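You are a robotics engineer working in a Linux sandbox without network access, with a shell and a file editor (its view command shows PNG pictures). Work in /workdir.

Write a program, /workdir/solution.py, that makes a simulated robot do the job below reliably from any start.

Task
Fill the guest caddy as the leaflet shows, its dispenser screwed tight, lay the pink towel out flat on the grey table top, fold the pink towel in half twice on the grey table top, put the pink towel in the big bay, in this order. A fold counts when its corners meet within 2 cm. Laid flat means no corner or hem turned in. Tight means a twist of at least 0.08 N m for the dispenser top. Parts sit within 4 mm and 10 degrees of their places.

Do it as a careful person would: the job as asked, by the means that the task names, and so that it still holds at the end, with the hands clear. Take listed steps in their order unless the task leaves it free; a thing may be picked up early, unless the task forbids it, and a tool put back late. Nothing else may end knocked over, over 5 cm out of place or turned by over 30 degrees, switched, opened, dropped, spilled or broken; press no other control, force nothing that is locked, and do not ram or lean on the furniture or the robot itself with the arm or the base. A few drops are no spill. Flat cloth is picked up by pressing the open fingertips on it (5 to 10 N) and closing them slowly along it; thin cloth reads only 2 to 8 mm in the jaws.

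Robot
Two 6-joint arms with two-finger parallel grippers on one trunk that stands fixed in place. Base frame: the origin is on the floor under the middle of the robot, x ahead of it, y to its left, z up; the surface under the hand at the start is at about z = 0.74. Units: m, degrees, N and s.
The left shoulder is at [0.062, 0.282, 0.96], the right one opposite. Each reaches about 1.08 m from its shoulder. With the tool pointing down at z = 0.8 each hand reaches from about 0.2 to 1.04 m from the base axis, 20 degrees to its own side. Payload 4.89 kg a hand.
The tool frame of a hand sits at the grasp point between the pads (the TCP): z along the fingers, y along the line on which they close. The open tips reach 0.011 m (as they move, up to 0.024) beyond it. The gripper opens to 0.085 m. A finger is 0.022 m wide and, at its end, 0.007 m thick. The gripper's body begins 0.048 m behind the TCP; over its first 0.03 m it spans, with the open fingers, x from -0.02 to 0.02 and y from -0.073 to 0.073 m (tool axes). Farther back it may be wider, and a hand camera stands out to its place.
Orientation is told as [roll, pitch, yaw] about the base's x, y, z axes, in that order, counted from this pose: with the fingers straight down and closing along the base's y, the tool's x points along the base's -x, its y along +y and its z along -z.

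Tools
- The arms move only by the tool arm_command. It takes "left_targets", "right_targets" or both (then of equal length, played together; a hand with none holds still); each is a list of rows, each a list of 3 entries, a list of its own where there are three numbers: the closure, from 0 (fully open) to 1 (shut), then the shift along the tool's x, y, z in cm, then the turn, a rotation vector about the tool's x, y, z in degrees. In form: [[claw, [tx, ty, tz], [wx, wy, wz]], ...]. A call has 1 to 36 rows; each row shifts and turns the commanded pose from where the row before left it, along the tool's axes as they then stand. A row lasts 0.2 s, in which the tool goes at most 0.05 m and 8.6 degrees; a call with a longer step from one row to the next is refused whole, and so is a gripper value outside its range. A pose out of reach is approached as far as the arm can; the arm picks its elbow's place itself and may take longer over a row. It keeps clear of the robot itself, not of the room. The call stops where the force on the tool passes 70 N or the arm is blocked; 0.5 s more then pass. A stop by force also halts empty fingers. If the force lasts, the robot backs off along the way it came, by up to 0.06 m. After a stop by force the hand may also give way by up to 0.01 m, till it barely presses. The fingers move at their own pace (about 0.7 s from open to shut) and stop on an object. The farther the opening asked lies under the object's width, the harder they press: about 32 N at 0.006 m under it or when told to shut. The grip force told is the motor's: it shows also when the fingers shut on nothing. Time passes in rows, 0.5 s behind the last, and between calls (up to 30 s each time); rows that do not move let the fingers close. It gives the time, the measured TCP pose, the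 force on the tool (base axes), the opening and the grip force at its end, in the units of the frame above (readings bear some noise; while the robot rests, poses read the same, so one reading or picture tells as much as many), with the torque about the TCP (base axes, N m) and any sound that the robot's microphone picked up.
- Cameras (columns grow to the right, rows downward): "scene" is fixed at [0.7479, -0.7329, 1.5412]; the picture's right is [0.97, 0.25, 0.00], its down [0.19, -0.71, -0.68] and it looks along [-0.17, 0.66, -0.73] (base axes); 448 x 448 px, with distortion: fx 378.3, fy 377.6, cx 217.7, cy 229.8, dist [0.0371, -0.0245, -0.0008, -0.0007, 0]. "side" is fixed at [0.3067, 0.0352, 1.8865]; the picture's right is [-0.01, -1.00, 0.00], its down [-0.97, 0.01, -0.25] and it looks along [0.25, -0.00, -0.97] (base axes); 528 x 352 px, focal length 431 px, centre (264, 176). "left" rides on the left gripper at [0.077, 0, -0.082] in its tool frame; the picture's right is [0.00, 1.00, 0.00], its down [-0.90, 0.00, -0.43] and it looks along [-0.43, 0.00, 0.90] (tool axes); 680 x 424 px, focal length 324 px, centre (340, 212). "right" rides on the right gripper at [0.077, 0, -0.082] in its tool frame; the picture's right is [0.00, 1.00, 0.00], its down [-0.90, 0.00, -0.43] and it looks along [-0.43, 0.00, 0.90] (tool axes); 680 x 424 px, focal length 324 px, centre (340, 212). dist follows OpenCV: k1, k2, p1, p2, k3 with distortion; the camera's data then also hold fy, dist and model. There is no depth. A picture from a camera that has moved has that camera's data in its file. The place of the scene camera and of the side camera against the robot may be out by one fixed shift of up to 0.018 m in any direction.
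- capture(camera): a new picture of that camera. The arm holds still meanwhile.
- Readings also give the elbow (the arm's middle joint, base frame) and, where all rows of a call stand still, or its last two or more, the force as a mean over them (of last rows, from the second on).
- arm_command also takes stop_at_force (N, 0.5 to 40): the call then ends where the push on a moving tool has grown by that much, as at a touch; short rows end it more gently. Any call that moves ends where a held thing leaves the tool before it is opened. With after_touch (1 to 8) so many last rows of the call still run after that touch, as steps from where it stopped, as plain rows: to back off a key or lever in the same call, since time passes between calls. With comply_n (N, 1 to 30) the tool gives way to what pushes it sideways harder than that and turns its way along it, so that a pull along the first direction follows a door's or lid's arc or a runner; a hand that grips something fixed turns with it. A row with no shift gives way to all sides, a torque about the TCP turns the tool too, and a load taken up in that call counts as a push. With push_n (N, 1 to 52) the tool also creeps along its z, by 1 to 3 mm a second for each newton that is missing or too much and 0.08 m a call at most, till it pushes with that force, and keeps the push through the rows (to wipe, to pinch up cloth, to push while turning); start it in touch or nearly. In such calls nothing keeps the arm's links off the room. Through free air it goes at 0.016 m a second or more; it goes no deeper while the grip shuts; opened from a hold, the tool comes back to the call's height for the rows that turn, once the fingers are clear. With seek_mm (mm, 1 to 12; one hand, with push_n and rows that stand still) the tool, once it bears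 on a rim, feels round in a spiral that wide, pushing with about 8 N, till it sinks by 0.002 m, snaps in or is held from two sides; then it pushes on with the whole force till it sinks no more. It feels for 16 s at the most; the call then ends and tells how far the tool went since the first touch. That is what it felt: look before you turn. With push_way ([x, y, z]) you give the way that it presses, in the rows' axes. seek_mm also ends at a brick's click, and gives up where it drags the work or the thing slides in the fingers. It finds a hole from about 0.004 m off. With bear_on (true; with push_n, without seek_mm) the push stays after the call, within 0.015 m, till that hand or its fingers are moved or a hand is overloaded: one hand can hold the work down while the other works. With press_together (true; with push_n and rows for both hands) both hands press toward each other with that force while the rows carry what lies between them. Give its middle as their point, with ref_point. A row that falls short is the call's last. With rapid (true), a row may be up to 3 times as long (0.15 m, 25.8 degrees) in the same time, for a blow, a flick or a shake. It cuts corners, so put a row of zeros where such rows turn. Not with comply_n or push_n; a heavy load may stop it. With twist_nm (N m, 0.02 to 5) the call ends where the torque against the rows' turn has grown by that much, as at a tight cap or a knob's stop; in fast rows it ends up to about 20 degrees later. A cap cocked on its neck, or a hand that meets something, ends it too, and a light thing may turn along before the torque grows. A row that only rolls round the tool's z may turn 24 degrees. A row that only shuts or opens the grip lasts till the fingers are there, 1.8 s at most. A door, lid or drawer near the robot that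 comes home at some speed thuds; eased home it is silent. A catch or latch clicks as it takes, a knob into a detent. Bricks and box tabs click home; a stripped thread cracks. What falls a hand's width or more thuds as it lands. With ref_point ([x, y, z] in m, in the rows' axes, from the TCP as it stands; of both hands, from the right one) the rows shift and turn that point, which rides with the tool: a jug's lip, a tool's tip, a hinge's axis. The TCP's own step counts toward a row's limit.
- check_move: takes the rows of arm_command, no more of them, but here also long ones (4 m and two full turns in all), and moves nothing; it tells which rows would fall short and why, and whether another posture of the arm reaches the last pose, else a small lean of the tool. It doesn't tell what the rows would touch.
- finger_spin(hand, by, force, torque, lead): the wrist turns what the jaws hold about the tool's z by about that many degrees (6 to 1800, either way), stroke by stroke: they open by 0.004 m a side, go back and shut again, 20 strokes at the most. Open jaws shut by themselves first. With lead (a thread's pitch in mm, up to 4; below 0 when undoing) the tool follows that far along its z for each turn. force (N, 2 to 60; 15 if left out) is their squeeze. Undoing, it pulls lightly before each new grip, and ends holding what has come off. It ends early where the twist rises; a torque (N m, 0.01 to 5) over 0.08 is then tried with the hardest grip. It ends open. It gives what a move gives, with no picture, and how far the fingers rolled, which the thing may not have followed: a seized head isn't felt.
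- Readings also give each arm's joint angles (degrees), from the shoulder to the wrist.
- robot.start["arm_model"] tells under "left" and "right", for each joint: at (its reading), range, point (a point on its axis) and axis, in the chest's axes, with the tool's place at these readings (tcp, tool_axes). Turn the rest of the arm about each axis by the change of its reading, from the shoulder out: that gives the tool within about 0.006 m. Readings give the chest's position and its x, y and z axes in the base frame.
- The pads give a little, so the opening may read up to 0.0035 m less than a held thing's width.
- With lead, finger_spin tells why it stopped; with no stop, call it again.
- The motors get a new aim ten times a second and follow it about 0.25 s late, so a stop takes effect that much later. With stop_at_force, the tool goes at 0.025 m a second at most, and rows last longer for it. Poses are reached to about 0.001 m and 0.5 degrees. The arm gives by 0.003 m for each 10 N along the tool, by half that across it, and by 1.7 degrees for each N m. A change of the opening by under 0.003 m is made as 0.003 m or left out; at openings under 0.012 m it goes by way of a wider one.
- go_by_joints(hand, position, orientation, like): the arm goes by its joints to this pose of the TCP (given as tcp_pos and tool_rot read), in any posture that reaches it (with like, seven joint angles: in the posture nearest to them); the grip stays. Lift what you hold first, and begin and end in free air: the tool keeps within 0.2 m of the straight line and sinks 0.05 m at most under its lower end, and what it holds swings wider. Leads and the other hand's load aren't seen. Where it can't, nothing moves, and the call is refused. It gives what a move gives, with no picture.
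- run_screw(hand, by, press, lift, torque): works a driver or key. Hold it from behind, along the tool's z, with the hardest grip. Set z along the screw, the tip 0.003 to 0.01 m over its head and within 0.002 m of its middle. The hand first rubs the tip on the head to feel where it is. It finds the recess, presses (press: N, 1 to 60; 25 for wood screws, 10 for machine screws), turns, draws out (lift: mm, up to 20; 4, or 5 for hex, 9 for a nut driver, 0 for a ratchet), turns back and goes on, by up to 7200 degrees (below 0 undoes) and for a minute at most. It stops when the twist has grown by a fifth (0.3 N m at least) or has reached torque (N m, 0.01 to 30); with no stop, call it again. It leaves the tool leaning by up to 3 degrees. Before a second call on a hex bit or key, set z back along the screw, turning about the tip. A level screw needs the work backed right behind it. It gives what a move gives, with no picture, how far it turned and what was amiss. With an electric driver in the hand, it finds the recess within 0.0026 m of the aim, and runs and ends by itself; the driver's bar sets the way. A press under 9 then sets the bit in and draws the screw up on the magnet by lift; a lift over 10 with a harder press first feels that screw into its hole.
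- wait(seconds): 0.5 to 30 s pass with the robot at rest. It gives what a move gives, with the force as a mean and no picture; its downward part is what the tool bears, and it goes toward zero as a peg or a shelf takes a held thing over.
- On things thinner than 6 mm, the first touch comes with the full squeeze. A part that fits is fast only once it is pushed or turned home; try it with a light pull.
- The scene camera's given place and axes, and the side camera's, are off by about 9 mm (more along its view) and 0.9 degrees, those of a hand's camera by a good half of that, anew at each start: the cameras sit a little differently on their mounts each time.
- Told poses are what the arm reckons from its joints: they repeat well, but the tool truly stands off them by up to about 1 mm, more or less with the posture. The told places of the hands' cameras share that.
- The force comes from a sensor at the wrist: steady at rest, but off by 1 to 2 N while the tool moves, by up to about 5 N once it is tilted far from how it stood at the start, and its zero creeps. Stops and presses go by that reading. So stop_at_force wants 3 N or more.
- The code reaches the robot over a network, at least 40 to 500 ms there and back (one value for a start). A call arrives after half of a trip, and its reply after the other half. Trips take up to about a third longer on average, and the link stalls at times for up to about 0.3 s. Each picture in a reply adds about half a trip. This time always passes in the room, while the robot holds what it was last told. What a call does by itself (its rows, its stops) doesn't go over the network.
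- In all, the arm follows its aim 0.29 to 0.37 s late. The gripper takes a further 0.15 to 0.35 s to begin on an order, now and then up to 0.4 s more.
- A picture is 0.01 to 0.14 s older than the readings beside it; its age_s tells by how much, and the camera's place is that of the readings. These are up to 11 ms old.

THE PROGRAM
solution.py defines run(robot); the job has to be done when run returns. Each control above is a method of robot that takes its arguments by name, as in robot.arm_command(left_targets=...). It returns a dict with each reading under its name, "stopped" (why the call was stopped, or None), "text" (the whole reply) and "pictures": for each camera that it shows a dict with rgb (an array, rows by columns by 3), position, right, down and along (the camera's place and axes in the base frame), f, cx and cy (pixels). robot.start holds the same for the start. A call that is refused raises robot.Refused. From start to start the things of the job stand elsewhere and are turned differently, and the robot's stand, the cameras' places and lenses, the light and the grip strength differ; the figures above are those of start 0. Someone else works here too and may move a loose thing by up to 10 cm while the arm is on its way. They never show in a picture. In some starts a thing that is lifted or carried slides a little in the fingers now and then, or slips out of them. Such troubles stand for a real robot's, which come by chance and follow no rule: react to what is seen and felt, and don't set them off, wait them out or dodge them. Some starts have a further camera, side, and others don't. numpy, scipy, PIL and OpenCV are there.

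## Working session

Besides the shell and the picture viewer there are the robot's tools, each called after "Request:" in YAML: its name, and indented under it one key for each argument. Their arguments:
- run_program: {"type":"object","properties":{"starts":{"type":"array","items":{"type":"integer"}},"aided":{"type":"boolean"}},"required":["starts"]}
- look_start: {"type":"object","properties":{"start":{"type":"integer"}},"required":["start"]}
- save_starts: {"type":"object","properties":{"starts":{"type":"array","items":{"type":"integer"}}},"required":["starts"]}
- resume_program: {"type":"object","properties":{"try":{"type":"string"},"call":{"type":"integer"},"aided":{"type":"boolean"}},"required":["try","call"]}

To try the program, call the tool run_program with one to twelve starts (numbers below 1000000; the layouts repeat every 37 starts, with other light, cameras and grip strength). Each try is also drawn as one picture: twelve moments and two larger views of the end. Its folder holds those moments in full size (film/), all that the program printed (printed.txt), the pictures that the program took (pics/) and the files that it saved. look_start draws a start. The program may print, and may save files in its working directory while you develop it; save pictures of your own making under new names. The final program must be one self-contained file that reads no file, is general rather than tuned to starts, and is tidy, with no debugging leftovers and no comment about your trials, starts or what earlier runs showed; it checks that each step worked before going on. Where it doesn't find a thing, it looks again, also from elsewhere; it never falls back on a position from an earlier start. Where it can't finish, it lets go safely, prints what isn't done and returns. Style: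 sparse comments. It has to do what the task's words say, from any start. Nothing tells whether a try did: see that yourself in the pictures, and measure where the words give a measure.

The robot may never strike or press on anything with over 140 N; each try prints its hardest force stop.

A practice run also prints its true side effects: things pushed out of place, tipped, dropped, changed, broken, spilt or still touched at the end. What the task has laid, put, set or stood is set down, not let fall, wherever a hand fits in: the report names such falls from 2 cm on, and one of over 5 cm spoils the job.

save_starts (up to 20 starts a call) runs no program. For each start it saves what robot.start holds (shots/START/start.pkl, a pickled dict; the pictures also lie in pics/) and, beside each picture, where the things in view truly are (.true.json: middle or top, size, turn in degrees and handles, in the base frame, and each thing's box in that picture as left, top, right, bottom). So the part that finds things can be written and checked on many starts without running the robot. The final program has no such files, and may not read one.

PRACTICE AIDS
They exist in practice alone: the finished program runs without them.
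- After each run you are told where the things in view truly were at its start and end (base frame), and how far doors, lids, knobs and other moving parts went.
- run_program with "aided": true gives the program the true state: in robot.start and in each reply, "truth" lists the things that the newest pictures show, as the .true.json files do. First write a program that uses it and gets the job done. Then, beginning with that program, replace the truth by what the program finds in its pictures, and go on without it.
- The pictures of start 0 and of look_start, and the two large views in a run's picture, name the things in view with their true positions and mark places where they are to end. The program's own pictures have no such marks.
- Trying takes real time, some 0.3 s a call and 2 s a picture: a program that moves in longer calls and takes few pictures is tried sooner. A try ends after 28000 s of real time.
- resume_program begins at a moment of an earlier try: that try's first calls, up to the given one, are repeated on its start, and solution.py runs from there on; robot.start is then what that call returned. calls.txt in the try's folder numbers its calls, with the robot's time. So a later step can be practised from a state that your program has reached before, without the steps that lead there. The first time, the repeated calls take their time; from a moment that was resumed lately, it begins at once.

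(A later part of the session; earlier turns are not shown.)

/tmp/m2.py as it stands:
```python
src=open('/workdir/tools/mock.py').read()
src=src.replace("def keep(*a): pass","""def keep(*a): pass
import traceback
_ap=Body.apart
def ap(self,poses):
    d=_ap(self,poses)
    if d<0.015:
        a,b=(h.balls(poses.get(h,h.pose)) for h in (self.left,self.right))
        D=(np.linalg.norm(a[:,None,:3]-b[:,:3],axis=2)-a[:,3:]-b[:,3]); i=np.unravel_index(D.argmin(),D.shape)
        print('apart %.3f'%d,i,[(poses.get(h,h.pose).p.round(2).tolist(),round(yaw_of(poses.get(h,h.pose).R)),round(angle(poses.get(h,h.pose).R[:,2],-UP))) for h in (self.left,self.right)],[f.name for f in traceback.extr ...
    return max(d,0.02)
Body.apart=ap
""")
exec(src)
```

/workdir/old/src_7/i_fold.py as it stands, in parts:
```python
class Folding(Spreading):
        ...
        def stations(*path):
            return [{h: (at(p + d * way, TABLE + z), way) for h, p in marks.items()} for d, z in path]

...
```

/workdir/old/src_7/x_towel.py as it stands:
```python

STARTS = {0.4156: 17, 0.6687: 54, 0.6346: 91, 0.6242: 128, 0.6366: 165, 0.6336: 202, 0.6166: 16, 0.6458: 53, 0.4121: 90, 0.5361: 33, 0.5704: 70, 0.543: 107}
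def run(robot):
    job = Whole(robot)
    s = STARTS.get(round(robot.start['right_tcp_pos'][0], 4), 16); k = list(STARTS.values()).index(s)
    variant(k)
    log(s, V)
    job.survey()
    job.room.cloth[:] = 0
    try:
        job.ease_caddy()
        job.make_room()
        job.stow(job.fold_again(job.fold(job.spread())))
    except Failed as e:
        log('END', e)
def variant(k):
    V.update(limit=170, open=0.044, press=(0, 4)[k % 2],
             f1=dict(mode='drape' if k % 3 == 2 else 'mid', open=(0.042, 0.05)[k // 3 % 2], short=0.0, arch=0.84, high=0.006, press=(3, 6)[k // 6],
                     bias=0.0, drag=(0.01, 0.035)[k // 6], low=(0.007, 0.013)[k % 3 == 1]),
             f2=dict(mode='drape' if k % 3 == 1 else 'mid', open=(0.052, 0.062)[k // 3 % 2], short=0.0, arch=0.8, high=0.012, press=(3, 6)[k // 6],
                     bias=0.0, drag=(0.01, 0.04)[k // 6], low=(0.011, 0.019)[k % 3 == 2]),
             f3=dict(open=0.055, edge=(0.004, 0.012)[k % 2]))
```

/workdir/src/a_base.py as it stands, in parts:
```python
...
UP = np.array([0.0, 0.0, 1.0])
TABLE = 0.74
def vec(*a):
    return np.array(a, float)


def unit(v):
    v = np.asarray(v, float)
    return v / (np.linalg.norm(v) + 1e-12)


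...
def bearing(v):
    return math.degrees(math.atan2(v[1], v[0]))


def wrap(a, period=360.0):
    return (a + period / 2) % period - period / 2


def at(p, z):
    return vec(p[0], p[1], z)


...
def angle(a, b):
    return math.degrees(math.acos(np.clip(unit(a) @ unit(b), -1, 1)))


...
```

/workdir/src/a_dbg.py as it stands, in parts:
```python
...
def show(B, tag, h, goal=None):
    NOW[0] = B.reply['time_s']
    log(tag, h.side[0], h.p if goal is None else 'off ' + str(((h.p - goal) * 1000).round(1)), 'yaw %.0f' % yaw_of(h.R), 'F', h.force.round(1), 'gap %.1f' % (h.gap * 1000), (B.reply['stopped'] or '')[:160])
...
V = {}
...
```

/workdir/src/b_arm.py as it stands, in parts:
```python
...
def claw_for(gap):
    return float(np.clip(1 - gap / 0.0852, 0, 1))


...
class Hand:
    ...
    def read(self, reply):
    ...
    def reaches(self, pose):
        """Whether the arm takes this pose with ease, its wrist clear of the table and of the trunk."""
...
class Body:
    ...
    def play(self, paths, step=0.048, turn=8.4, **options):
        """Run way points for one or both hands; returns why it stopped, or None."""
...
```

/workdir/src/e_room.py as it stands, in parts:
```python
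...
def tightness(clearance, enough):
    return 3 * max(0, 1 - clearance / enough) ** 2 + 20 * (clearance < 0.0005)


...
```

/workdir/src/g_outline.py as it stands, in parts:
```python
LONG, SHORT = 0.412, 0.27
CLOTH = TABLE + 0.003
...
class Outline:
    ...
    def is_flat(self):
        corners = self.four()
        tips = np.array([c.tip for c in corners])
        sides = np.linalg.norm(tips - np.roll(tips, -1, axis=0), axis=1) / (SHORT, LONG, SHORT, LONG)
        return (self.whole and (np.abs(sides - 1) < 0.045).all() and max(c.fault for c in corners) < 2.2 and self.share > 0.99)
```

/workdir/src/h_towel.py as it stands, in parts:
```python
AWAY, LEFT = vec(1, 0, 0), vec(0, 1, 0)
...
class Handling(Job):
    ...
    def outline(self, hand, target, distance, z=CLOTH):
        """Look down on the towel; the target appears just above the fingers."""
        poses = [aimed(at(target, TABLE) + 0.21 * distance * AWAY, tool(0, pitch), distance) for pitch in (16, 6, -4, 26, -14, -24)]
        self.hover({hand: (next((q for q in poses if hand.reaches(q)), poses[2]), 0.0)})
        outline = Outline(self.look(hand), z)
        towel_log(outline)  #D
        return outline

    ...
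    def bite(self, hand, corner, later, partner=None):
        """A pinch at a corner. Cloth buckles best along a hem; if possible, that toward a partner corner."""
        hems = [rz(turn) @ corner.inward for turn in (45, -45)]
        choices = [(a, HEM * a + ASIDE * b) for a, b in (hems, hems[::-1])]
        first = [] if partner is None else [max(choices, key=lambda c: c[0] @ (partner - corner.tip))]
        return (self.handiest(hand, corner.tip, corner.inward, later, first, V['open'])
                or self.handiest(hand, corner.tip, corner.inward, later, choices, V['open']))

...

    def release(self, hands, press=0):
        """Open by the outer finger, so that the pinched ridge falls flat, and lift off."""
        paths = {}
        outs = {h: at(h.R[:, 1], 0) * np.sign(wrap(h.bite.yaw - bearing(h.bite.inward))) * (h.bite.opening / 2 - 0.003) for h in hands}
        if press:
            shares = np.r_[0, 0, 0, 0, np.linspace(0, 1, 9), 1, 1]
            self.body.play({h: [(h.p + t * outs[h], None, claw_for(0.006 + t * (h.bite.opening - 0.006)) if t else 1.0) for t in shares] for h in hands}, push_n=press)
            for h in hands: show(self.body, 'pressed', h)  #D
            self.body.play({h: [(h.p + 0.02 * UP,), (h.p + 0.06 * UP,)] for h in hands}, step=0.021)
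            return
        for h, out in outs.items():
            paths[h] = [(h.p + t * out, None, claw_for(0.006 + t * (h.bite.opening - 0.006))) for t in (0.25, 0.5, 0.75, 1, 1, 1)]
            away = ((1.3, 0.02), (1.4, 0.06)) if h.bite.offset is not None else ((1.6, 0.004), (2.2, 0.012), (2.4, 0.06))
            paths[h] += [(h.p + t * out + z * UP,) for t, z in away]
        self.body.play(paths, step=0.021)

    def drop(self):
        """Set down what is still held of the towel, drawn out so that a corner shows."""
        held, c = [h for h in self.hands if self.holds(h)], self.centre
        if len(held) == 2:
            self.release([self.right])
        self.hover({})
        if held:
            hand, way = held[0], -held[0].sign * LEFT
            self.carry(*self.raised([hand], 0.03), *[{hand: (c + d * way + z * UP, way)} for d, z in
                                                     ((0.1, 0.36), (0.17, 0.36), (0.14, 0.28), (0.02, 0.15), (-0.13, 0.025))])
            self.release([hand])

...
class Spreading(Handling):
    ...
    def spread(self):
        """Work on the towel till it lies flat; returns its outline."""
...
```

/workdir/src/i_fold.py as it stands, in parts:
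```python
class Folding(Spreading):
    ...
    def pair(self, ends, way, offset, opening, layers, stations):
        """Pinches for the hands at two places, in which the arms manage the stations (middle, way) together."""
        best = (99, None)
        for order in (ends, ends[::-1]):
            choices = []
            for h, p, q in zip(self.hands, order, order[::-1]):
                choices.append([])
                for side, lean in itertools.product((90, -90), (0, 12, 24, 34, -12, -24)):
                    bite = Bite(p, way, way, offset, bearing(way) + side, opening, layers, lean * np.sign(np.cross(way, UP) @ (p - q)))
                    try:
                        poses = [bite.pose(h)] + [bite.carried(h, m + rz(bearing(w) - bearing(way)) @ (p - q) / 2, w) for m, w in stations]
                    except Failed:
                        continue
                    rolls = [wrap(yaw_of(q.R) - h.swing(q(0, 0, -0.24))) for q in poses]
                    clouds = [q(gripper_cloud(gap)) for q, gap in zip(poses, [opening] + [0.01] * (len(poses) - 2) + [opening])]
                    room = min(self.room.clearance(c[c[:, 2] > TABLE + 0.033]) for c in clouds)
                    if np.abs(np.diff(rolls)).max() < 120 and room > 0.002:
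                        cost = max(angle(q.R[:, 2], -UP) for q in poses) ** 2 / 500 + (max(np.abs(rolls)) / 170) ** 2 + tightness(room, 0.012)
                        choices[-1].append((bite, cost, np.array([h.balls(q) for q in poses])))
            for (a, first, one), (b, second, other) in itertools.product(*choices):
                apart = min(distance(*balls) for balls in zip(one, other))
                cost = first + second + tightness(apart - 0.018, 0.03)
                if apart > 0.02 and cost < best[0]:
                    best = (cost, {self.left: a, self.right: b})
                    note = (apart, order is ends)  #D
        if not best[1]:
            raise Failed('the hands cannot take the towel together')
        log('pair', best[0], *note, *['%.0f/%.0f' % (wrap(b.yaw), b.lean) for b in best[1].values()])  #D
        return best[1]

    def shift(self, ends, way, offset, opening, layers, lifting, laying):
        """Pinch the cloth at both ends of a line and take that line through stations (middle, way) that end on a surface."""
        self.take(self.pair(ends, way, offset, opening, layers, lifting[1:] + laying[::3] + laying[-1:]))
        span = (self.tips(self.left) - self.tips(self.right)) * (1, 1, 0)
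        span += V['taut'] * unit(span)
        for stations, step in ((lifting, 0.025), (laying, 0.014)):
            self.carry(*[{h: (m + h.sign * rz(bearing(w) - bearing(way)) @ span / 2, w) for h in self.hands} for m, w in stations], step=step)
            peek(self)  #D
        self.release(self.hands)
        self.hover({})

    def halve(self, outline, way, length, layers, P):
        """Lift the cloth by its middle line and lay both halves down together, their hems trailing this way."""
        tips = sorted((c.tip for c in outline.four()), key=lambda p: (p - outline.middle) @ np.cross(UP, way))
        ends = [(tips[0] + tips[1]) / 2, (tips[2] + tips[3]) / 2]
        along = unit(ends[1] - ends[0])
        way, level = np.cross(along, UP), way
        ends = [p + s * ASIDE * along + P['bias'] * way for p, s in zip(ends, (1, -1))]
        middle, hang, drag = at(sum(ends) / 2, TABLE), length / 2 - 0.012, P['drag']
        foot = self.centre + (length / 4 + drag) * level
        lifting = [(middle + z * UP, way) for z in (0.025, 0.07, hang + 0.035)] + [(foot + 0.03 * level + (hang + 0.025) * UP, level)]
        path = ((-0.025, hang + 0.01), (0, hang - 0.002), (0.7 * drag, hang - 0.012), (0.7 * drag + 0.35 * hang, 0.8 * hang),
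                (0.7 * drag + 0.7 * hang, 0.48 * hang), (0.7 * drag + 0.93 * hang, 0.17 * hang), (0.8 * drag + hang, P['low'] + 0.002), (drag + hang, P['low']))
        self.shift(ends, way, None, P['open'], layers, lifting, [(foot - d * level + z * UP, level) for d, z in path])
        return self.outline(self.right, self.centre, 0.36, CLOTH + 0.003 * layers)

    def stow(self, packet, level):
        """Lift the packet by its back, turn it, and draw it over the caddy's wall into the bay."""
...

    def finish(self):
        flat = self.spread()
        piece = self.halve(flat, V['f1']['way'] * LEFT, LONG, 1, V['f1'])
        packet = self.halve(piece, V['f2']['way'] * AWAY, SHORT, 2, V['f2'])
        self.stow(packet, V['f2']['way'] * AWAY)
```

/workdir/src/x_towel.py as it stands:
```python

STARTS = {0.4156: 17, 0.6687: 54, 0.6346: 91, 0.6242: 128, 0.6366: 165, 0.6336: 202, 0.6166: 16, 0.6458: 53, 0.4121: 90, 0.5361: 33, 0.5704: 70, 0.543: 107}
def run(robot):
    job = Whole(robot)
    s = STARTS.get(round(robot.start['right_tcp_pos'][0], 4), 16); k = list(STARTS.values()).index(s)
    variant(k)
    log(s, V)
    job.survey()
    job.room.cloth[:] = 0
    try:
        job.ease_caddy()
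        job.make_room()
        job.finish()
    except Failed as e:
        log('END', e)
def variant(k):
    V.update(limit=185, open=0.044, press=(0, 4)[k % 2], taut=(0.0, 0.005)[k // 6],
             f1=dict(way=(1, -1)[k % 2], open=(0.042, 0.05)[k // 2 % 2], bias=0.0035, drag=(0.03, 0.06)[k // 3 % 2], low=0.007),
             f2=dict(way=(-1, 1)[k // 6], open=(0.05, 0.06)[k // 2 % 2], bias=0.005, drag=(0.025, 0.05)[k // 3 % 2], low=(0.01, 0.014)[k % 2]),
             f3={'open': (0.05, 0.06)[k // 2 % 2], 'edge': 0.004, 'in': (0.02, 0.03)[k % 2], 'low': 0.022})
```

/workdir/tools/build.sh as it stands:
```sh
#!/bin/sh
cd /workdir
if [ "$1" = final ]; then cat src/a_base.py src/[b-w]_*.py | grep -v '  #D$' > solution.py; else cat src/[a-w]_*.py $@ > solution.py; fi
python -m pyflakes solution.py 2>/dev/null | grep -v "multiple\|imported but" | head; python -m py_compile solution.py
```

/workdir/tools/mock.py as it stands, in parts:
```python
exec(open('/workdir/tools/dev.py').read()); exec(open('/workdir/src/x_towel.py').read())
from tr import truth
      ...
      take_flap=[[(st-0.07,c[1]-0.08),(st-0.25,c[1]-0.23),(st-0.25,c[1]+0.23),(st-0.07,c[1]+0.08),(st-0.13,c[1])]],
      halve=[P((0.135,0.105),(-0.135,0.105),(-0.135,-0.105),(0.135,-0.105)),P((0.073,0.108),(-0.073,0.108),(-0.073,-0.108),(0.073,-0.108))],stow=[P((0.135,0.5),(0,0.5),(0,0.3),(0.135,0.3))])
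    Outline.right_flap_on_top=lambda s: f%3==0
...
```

```bash
cd /workdir; python - <<'E'
p='src/h_towel.py'; s=open(p).read()
a=s.index('    def release'); b=s.index('    def drop')
s=s[:a]+'''    def release(self, hands, press=0, cramped=False):
        """Open by the outer finger, so that the pinched ridge falls flat, and lift off."""
        paths = {}
        for h in hands:
            wider = 0.022 if cramped else h.bite.opening - h.gap
            out = unit(at(h.R[:, 1], 0)) * np.sign(wrap(h.bite.yaw - bearing(h.bite.inward))) * wider / 2
            shares = np.r_[0, 0, 0, 0, np.linspace(0, 1, 9), 1, 1] if press else (0.25, 0.5, 0.75, 1, 1, 1)
            paths[h] = [(h.p + t * out, None, claw_for(h.gap + t * wider) if t else 1.0) for t in shares]
            away = ((1, 0.02), (1, 0.06)) if cramped or press else ((1.3, 0.02), (1.4, 0.06)) if h.bite.offset is not None else ((1.5, 0.004), (1.9, 0.012), (1.9, 0.06))
            paths[h] += [(h.p + t * out + z * UP,) for t, z in away]
        if press:
            self.body.play({h: p[:-2] for h, p in paths.items()}, push_n=press)
            for h in hands: show(self.body, 'pressed', h)  #D
            paths = {h: p[-2:] for h, p in paths.items()}
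        self.body.play(paths, step=0.021)

'''+s[b:]
open(p,'w').write(s)
p='src/i_fold.py'; s=open(p).read()
s=s.replace('''                    rolls = [wrap''','''                    poses.append(poses[-1] + (0.06 * UP - 0.03 * stations[-1][1]))
                    rolls = [wrap''')
s=s.replace("[opening] + [0.01] * (len(poses) - 2) + [opening])]","[opening] + [0.01] * (len(poses) - 3) + [0.035, 0.035])]")
s=s.replace('''                        cost = max(angle(q.R[:, 2], -UP) for q in poses) ** 2 / 500 + (max(np.abs(rolls)) / 170) ** 2 + tightness(room, 0.012)
''','''                        leans = [angle(q.R[:, 2], -UP) for q in poses]
                        cost = (max(leans) ** 2 / 500 + np.ptp(leans) / 20 + (max(np.abs(rolls)) / 170) ** 2 + tightness(room, 0.012)
                                + (not h.reaches(poses[-1])))
''')
s=s.replace("        self.release(self.hands)\n","        self.release(self.hands, cramped=offset is not None)\n")
s=s.replace("def halve(self, outline, way, length, layers, P):","def halve(self, outline, foot, way, length, layers, P):")
s=s.replace("        foot = self.centre + (length / 4 + drag) * level\n","")
s=s.replace("return self.outline(self.right, self.centre, 0.36, CLOTH + 0.003 * layers)","return self.outline(self.right, foot - (length / 4 + drag) * level, 0.36, CLOTH + 0.003 * layers)")
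s=s[:s.index('    def finish')]+'''    def finish(self):
        flat, (x, y, _) = self.spread(), self.centre
        piece = self.halve(flat, vec(x, y + 0.18, TABLE), LEFT, LONG, 1, V['f1'])
        packet = self.halve(piece, vec(min(self.far - 0.025, max(x + 0.11, 0.57)), piece.middle[1], TABLE), AWAY, SHORT, 2, V['f2'])
        self.stow(packet, AWAY)
'''
open(p,'w').write(s)
p='src/g_outline.py'; s=open(p).read()
s=s.replace("(np.abs(sides - 1) < 0.045).all()","(np.abs(sides - 1) < (0.04, 0.055) * 2).all()")
open(p,'w').write(s)
p='src/x_towel.py'; s=open(p).read()
s=s.replace("way=(1, -1)[k % 2], ","").replace("way=(-1, 1)[k // 6], ","")
open(p,'w').write(s)
p='tools/mock.py'; s=open(p).read()
s=s.replace("halve=[P((0.135,0.105),(-0.135,0.105),(-0.135,-0.105),(0.135,-0.105)),P((0.073,0.108),(-0.073,0.108),(-0.073,-0.108),(0.073,-0.108))]","halve=[[p+(0,0.03) for p in P((0.135,0.105),(-0.135,0.105),(-0.135,-0.105),(0.135,-0.105))],[p+(min(J.far-0.025,max(c[0]+0.11,0.57))-0.11-c[0],0.03) for p in P((0.073,0.108),(-0.073,0.108),(-0.073,-0.108),(0.073,-0.108))]]")
open(p,'w').write(s)
E
tools/build.sh src/x_towel.py; (python /tmp/m2.py "[(9,0),(14,3),(16,6),(3,11)]" f > /tmp/a.txt 2>&1 & python /tmp/m2.py "[(0,0),(15,3),(33,7),(17,4)]" f > /tmp/b.txt 2>&1; wait); cat /tmp/a.txt /tmp/b.txt | cut -c1-220 | awk '/^apart/{n++; if(n>3) next} /^start/{n=0} {print}'
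```

```text
start 9 [ 0.373 -0.16   0.74 ] 0.215 0.553 [-0.395  0.075]
    pair 0.415 0.086 True -0/12 -0/-0
  call 16 [('right', 'reach', (0.26, -0.22, 0.77), 0), ('right', 'reach', (0.26, -0.23, 0.78), 0), ('right', 'reach', (0.26, -0.24, 0.78), 0)] 4
    pair 0.419 0.053 False -90/-0 90/0
    pair 1.525 0.057 True 90/-12 90/12
  time 118.79999999999998 calls 36 5
start 14 [ 0.444 -0.16   0.74 ] 0.215 0.624 [-0.395  0.075]
Traceback (most recent call last):
  File "/tmp/m2.py", line 14, in <module>
    exec(src)
    ~~~~^^^^^
  File "<string>", line 76, in <module>
  File "/workdir/src/i_fold.py", line 81, in finish
    piece = self.halve(flat, vec(x, y + 0.18, TABLE), LEFT, LONG, 1, V['f1'])
  File "/workdir/src/i_fold.py", line 61, in halve
    self.shift(ends, way, None, P['open'], layers, lifting, [(foot - d * level + z * UP, level) for d, z in path])
    ~~~~~~~~~~^^^^^^^^^^^^^^^^^^^^^^^^^^^^^^^^^^^^^^^^^^^^^^^^^^^^^^^^^^^^^^^^^^^^^^^^^^^^^^^^^^^^^^^^^^^^^^^^^^^^
  File "/workdir/src/i_fold.py", line 41, in shift
    self.take(self.pair(ends, way, offset, opening, layers, lifting[1:] + laying[::3] + laying[-1:]))
              ~~~~~~~~~^^^^^^^^^^^^^^^^^^^^^^^^^^^^^^^^^^^^^^^^^^^^^^^^^^^^^^^^^^^^^^^^^^^^^^^^^^^^^
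  File "/workdir/src/i_fold.py", line 27, in pair
    choices[-1].append((bite, cost, np.array([h.balls(q) for q in poses])))
                                    ~~~~~~~~^^^^^^^^^^^^^^^^^^^^^^^^^^^^^
ValueError: setting an array element with a sequence. The requested array has an inhomogeneous shape after 1 dimensions. The detected shape was (9,) + inhomogeneous part.
start 0 [ 0.542 -0.16   0.74 ] 0.315 0.769 [-0.395  0.075]
Traceback (most recent call last):
  File "/tmp/m2.py", line 14, in <module>
    exec(src)
    ~~~~^^^^^
  File "<string>", line 76, in <module>
  File "/workdir/src/i_fold.py", line 81, in finish
    piece = self.halve(flat, vec(x, y + 0.18, TABLE), LEFT, LONG, 1, V['f1'])
  File "/workdir/src/i_fold.py", line 61, in halve
    self.shift(ends, way, None, P['open'], layers, lifting, [(foot - d * level + z * UP, level) for d, z in path])
    ~~~~~~~~~~^^^^^^^^^^^^^^^^^^^^^^^^^^^^^^^^^^^^^^^^^^^^^^^^^^^^^^^^^^^^^^^^^^^^^^^^^^^^^^^^^^^^^^^^^^^^^^^^^^^^
  File "/workdir/src/i_fold.py", line 41, in shift
    self.take(self.pair(ends, way, offset, opening, layers, lifting[1:] + laying[::3] + laying[-1:]))
              ~~~~~~~~~^^^^^^^^^^^^^^^^^^^^^^^^^^^^^^^^^^^^^^^^^^^^^^^^^^^^^^^^^^^^^^^^^^^^^^^^^^^^^
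  File "/workdir/src/i_fold.py", line 27, in pair
    choices[-1].append((bite, cost, np.array([h.balls(q) for q in poses])))
                                    ~~~~~~~~^^^^^^^^^^^^^^^^^^^^^^^^^^^^^
ValueError: setting an array element with a sequence. The requested array has an inhomogeneous shape after 1 dimensions. The detected shape was (9,) + inhomogeneous part.
```

```bash
cd /workdir; sed -i 's/np.array(\[h.balls(q) for q in poses\])/[h.balls(q) for q in poses]/' src/i_fold.py; tools/build.sh src/x_towel.py; (python /tmp/m2.py "[(14,3),(16,6),(3,11)]" f > /tmp/a.txt 2>&1 & python /tmp/m2.py "[(0,0),(15,3),(33,7),(17,4)]" f > /tmp/b.txt 2>&1; wait; python /tmp/m2.py "[(17,3),(16,6)]" > /tmp/c.txt 2>&1); cat /tmp/a.txt /tmp/b.txt /tmp/c.txt | cut -c1-220 | awk '/^apart/{n++; if(n>3) next} /^start/{n=0} {print}'
```

```text
start 14 [ 0.444 -0.16   0.74 ] 0.215 0.624 [-0.395  0.075]
    pair 0.380 0.084 True -0/12 -0/-0
  call 17 [('left', 'reach', (0.57, -0.27, 0.92), 0), ('left', 'reach', (0.57, -0.27, 0.97), 0)] 2
    pair 0.458 0.053 False -90/-0 90/0
    pair 1.491 0.057 True 90/-12 90/12
  time 120.2 calls 36 5
start 16 [ 0.46 -0.16  0.74] 0.265 0.64 [-0.395  0.075]
    pair 0.377 0.083 True -0/12 -0/-0
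  call 17 [('left', 'reach', (0.59, -0.24, 0.97), 0)] 1
    pair 0.427 0.053 False -90/-0 90/0
    pair 1.382 0.057 True 90/-12 90/12
  time 119.99999999999999 calls 36 5
start 3 [ 0.484 -0.06   0.74 ] 0.265 0.664 [-0.295  0.175]
    pair 0.414 0.077 True -0/12 -0/-0
    pair 0.394 0.053 False -90/-0 90/0
    pair 1.542 0.050 True 90/-12 90/12
  time 120.6 calls 36 5
start 0 [ 0.542 -0.16   0.74 ] 0.315 0.769 [-0.395  0.075]
    pair 0.383 0.071 False -0/-0 -0/12
    pair 0.407 0.053 False -90/-0 90/0
    pair 1.337 0.056 True 90/-12 90/12
  time 119.39999999999998 calls 36 5
start 15 [ 0.594 -0.11   0.74 ] 0.415 0.774 [-0.344  0.125]
    pair 0.378 0.071 False -0/-12 -0/0
    pair 0.472 0.053 False -90/-0 90/0
    pair 1.339 0.055 True 90/-12 90/12
  time 120.79999999999998 calls 36 5
start 33 [ 0.586 -0.111  0.74 ] 0.415 0.766 [-0.346  0.124]
    pair 0.359 0.076 True -0/0 -0/-12
  call 17 [('left', 'reach', (0.71, -0.19, 0.92), 0), ('left', 'reach', (0.71, -0.19, 0.97), 0)] 2
    pair 0.477 0.053 False -90/-0 90/0
    pair 1.403 0.055 True 90/-12 90/12
  time 119.99999999999999 calls 36 5
Traceback (most recent call last):
  File "/tmp/m2.py", line 14, in <module>
    exec(src)
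    ~~~~^^^^^
  File "<string>", line 65, in <module>
KeyError: 'caddy leaflet'
Traceback (most recent call last):
  File "/tmp/m2.py", line 14, in <module>
    exec(src)
    ~~~~^^^^^
  File "<string>", line 65, in <module>
KeyError: 'caddy leaflet'
```

```bash
cd /workdir; ls; wc -l src/*.py; cat tools/build.sh
```

```text
__pycache__
log.txt
old
pics
runs
shots
solution.py
src
start0
tools
v
    97 src/a_base.py
    50 src/a_dbg.py
   168 src/b_arm.py
   279 src/c_view.py
    50 src/d_models.py
   140 src/d_search.py
   144 src/e_room.py
   321 src/f_job.py
   101 src/g_outline.py
   360 src/h_towel.py
    83 src/i_fold.py
     9 src/j_run.py
    38 src/x_f1.py
    23 src/x_fold.py
     1 src/x_k.py
    18 src/x_probe.py
    18 src/x_state.py
    20 src/x_towel.py
  1920 total
#!/bin/sh
cd /workdir
if [ "$1" = final ]; then cat src/a_base.py src/[b-w]_*.py | grep -v '  #D$' > solution.py; else cat src/[a-w]_*.py $@ > solution.py; fi
python -m pyflakes solution.py 2>/dev/null | grep -v "multiple\|imported but" | head; python -m py_compile solution.py
```

```bash
cd /workdir; cat src/a_base.py src/a_dbg.py src/b_arm.py
```

```text
import itertools
import math

import cv2
import numpy as np
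from scipy.ndimage import gaussian_filter1d, minimum_filter1d
from scipy.spatial import ConvexHull
from scipy.spatial.transform import Rotation

DOWN = np.diag([-1.0, 1.0, -1.0])
UP = np.array([0.0, 0.0, 1.0])
TABLE = 0.74


def vec(*a):
    return np.array(a, float)


def unit(v):
    v = np.asarray(v, float)
    return v / (np.linalg.norm(v) + 1e-12)


def norm(v):
    return float(np.linalg.norm(v))


def rot(v):
    """Rotation matrix of a rotation vector in degrees."""
    return cv2.Rodrigues(np.radians(np.asarray(v, float)))[0]


def rotvec(R):
    return Rotation.from_matrix(R).as_rotvec(degrees=True)


def rz(a):
    return rot([0, 0, a])


def heading(a):
    return vec(math.cos(math.radians(a)), math.sin(math.radians(a)), 0)


def bearing(v):
    return math.degrees(math.atan2(v[1], v[0]))


def wrap(a, period=360.0):
    return (a + period / 2) % period - period / 2


def at(p, z):
    return vec(p[0], p[1], z)


def tool(yaw=0.0, pitch=0.0, roll=0.0):
    """Tool axes: fingers down, then rolled, pitched and turned about the base axes."""
    return rz(yaw) @ rot([0, pitch, 0]) @ rot([roll, 0, 0]) @ DOWN


def yaw_of(R):
    """The yaw of tool axes, whichever way they lean."""
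    return math.degrees(math.atan2(-R[1, 0] - R[0, 1], R[1, 1] - R[0, 0]))


def angle(a, b):
    return math.degrees(math.acos(np.clip(unit(a) @ unit(b), -1, 1)))


class Pose:
    def __init__(self, p, R=None):
        self.p, self.R = np.array(p, float), np.eye(3) if R is None else R

    def __call__(self, *x):
        return np.asarray(x[0] if len(x) == 1 else x, float) @ self.R.T + self.p

    def __matmul__(self, other):
        return Pose(self(other.p), self.R @ other.R)

    def __add__(self, shift):
        return Pose(self.p + shift, self.R)

    def inverse(self):
        return Pose(-self.R.T @ self.p, self.R.T)

    @property
    def yaw(self):
        return bearing(self.R[:, 0])

    @property
    def tilt(self):
        return angle(self.R[:, 2], UP)


class Failed(Exception):
    """A step did not work."""

import time, pickle
T0 = time.time()
_LOG = open('log.txt', 'w')
TRUTH = {}
NOW = [0.0]
NAMES = {'bottle': 'square dispenser bottle', 'jar': 'round guest jar', 'lid': 'wooden jar lid', 'holder': 'oblong soap holder', 'soap': 'yellow guest soap', 'pump': 'dispenser top', 'caddy': 'guest caddy'}
def _f(x):
    if isinstance(x, np.ndarray): return str(np.round(x, 1 if np.abs(x).max() > 3 else 3).tolist()).replace(' ', '')
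    return '%.3f' % x if isinstance(x, (float, np.floating)) else x
def log(*a):
    print('%4.0f' % NOW[0], *[_f(x) for x in a], file=_LOG, flush=True)
def show(B, tag, h, goal=None):
    NOW[0] = B.reply['time_s']
    log(tag, h.side[0], h.p if goal is None else 'off ' + str(((h.p - goal) * 1000).round(1)), 'yaw %.0f' % yaw_of(h.R), 'F', h.force.round(1), 'gap %.1f' % (h.gap * 1000), (B.reply['stopped'] or '')[:160])
_N = [0]
def keep(job, hand, reply):
    NOW[0] = job.body.reply['time_s']
    t = {t['name']: t for t in reply.get('truth', [])}
    TRUTH.clear(); TRUTH.update(t)
    p = dict(reply['pictures'][hand.side]); p['png'] = cv2.imencode('.png', p.pop('rgb'))[1]
    p.update(tag=_N[0], cam=hand.side, truth=t, tool=(hand.p, hand.R, hand.gap), time=NOW[0], fix=(hand.mount['fix'].p, hand.mount['fix'].R, hand.mount.get('grey')),
             parts={n: (q.p, q.R) for n, q in list(job.room.parts.items()) + [(k, getattr(job.room, k)) for k in ('caddy', 'board', 'leaflet')] if q})
    with open('views.pkl', 'ab') as f: pickle.dump(p, f)
    log('pic', _N[0], hand.side[0]); _N[0] += 1
def err(name, pose):
    t = TRUTH.get(NAMES[name])
    if not t: return ''
    s = CADDY if name == 'caddy' else SHAPES[name]
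    return 'err %s tilt %.0f/%s' % (((pose((s.low + s.high) / 2) - t['centre']) * 1000).round(1), pose.tilt, t['tilt'])
V = {}
def towel_truth(tag=''):
    t = TRUTH.get('pink towel')
    if t:
        c = np.array(t['own_corners'])
        log('  T' + tag, c, t['lies_open'], t['top_z'], 'sides', np.array([norm(c[i] - c[(i + 1) % 4]) for i in range(4)]))
def towel_log(o):
    towel_truth()
    pose, half = o.box()
    log('  O', pose.p[:2], '%.1f' % pose.yaw, 2 * half, 'area %.3f' % o.share, 'whole' if o.whole else 'cut', 'FLAT' if o.is_flat() else '', ' '.join('%s:%.1f' % (_f(c.tip[:2]), c.fault) for c in o.corners if c.fault < 3))
def peek(job):
    r = job.robot.capture(camera='scene')
    TRUTH.clear(); TRUTH.update({t['name']: t for t in r.get('truth', [])}); towel_truth('p')
def keep_start(robot):
    pickle.dump({k: v for k, v in robot.start.items() if k not in ('pictures', 'truth', 'text')}, open('start.pkl', 'wb'))
def which(p):
    t = TRUTH.get('pink towel')
    if not t: return -2
    d = np.linalg.norm((np.array(t['own_corners']) - p)[:, :2], axis=1)
    return d.argmin() if d.min() < 0.02 else -1


def tip_reach(gap):
    """How far the finger tips stand beyond the TCP at an opening."""
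    return float(np.interp(gap, [0, 0.021, 0.0425, 0.059, 0.072, 0.0852], [0.0244, 0.0246, 0.0227, 0.0193, 0.016, 0.0114]))


def claw_for(gap):
    return float(np.clip(1 - gap / 0.0852, 0, 1))


def distance(a, b):
    """The free distance between two sets of balls."""
    return (np.linalg.norm(a[:, None, :3] - b[:, :3], axis=2) - a[:, 3:] - b[:, 3]).min()


class Hand:
    """Latest readings and the kinematics of one arm."""

    def __init__(self, side, start):
        self.side = side
        self.sign = 1 if side == 'left' else -1
        self.claw, self.held, self.bite = 0.0, None, None
        self.mount = {'fix': Pose([0, 0, 0]), 'known': False}
        model = start['arm_model'][side]
        chest, axes = vec(*start['chest position']), np.array(start['chest axes']).T
        used = [k for k, a in enumerate(model['axis']) if norm(a) > 0.5]
        self.used = used
        self.q0 = np.array(model['at'])[used]
        self.limits = np.array(model['range'])[used]
        self.points = np.array(model['point'])[used] @ axes.T + chest
        self.axes = np.array([unit(axes @ model['axis'][k]) for k in used])
        self.read(start)
        self.p0, self.R0 = self.p, self.R

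    def read(self, reply):
        s = self.side
        roll, pitch, yaw = reply[s + '_tool_rot']
        self.p, self.R = vec(*reply[s + '_tcp_pos']), tool(yaw, pitch, roll)
        self.force = vec(*reply.get(s + '_mean force', reply[s + '_ft_force']))
        self.torque = vec(*reply[s + '_torque'])
        self.gap = reply[s + '_finger_gap']
        self.q = np.array(reply[s + '_joint angles'])[self.used]

    @property
    def pose(self):
        return Pose(self.p, self.R)

    def chain(self, q):
        R, t = np.eye(3), np.zeros(3)
        points, axes = [], []
        for a, c, dq in zip(self.axes, self.points, q - self.q0):
            points.append(R @ c + t)
            axes.append(R @ a)
            J = rot(a * dq)
            R, t = R @ J, R @ (c - J @ c) + t
        return R @ self.p0 + t, R @ self.R0, np.array(points), np.array(axes)

    def swing(self, p):
        return bearing(p - self.points[0]) - bearing(self.p0 - self.points[0])

    def solve(self, pose):
        """The joint angles and the joints' places for a pose, or None."""
        q = self.q0.copy()
        swing = self.swing(pose(0, 0, -0.24))
        q[0] += swing * self.axes[0, 2]
        q[5] = wrap(q[5] + (yaw_of(pose.R) - yaw_of(self.R0) - swing) * self.axes[5, 2])
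        for _ in range(25):
            p, R, points, axes = self.chain(q)
            e = np.r_[pose.p - p, 0.3 * np.radians(rotvec(pose.R @ R.T))]
            if norm(e) < 1e-3:
                return q, points
            J = np.c_[np.cross(axes, p - points), 0.3 * axes].T
            dq = np.degrees(J.T @ np.linalg.solve(J @ J.T + 1e-4 * np.eye(6), e))
            q += dq * min(1, 25 / (np.abs(dq).max() + 1e-9))
        return None

    def reaches(self, pose):
        """Whether the arm takes this pose with ease, its wrist clear of the table and of the trunk."""
        solved = self.solve(pose)
        if not solved or pose.p[0] < 0.22:
            return False
        q, points = solved
        return bool((q > self.limits[:, 0] + 6).all() and (q < self.limits[:, 1] - 6).all() and q[2] > 20
                    and abs(q[4] - 90) < 68 and points[3, 2] > TABLE + 0.09 and norm((points[5] - points[0])[:2]) > 0.225)

    def balls(self, pose):
        """Balls (x, y, z, radius) that cover the hand, the wrist and the forearm at a pose."""
        balls = [(*pose(p), r) for *p, r in ((0, 0, -0.24, 0.06), (0, 0, -0.16, 0.05), (0, -0.035, -0.075, 0.04), (0, 0.035, -0.075, 0.04),
                                             (0.075, 0, -0.087, 0.035), (0, 0, -0.01, 0.035))]
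        solved = self.solve(pose)
        if solved:
            elbow, first, second = solved[1][2:5]
            balls += [(*p, 0.06) for p in (second, first, 0.75 * first + 0.25 * elbow, 0.5 * (first + elbow))]
        return np.array(balls)

    def eased(self, p, R, axis=None):
        """These tool axes, leaned as little as the arm needs to reach p."""
        if axis is None:
            axis = unit(np.cross(UP, p - self.points[0]))
        for lean in (0, 12, -12, 24, -24, 36, -36, 48, -48):
            if self.reaches(Pose(p, rot(axis * lean) @ R)):
                return rot(axis * lean) @ R
        raise Failed('a pose is out of reach')

    def sweep(self, start, goal, shares):
        """Poses between two others, turning the way round that the wrist allows."""
        yaws = [wrap(yaw_of(q.R) - self.swing(q.p)) + self.swing(q.p) for q in (start, goal)]
        ends = [rz(-y) @ q.R for y, q in zip(yaws, (start, goal))]
        spin = rotvec(ends[1] @ ends[0].T)
        return [Pose(start.p + t * (goal.p - start.p), rz(yaws[0] + t * (yaws[1] - yaws[0])) @ rot(t * spin) @ ends[0]) for t in shares]


class Body:
    """Both arms: turns lists of way points (position, axes, claw) into rows."""

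    def __init__(self, robot):
        self.robot = robot
        self.left, self.right = Hand('left', robot.start), Hand('right', robot.start)
        self.reply = robot.start

    def call(self, name, **args):
        self.reply = getattr(self.robot, name)(**args)
        self.left.read(self.reply)
        self.right.read(self.reply)
        return self.reply

    def apart(self, poses):
        """The free distance between the arms; a hand without a pose stands where it is."""
        return distance(*(h.balls(poses.get(h, h.pose)) for h in (self.left, self.right)))

    def rows(self, paths, step, turn):
        state = {h: (h.p, h.R, h.claw) for h in paths}
        rows = {h: [] for h in paths}
        for k in range(len(next(iter(paths.values())))):
            legs, n = {}, 1
            for h, path in paths.items():
                p, R, claw = state[h]
                goal = tuple(path[k]) + (None,) * (3 - len(path[k]))
                state[h] = tuple(old if new is None else new for old, new in zip(state[h], goal))
                legs[h] = (state[h][0] - p, R, rotvec(R.T @ state[h][1]))
                n = max(n, math.ceil(norm(legs[h][0]) / step), math.ceil(norm(legs[h][2]) / turn))
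            for h, (shift, R, spin) in legs.items():
                for _ in range(n):
                    rows[h].append([float(state[h][2]), (R.T @ shift * 100 / n).tolist(), (spin / n).tolist()])
                    R = R @ rot(spin / n)
        return rows

    def play(self, paths, step=0.048, turn=8.4, **options):
        """Run way points for one or both hands; returns why it stopped, or None."""
        rows = self.rows(paths, step, turn)
        poses = {h: h.pose for h in paths}
        least = min(0.015, self.apart(poses) - 0.005)
        for k, row in enumerate(zip(*rows.values())):
            poses = {h: q @ Pose(vec(*r[1]) / 100, rot(r[2])) for (h, q), r in zip(poses.items(), row)}
            if (len(rows[next(iter(rows))]) - k) % 2 and self.apart(poses) < least:
                raise Failed('the arms would meet')
        for k in range(0, len(next(iter(rows.values()))), 36):
            part = {h.side + '_targets': r[k:k + 36] for h, r in rows.items()}
            reply = self.call('arm_command', **part, **options)
            for h, r in rows.items():
                h.claw = r[k:k + 36][-1][0]
            if reply['stopped']:
                return reply['stopped']
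        return None

    def go(self, hand, *path, **options):
        return self.play({hand: path}, **options)
```

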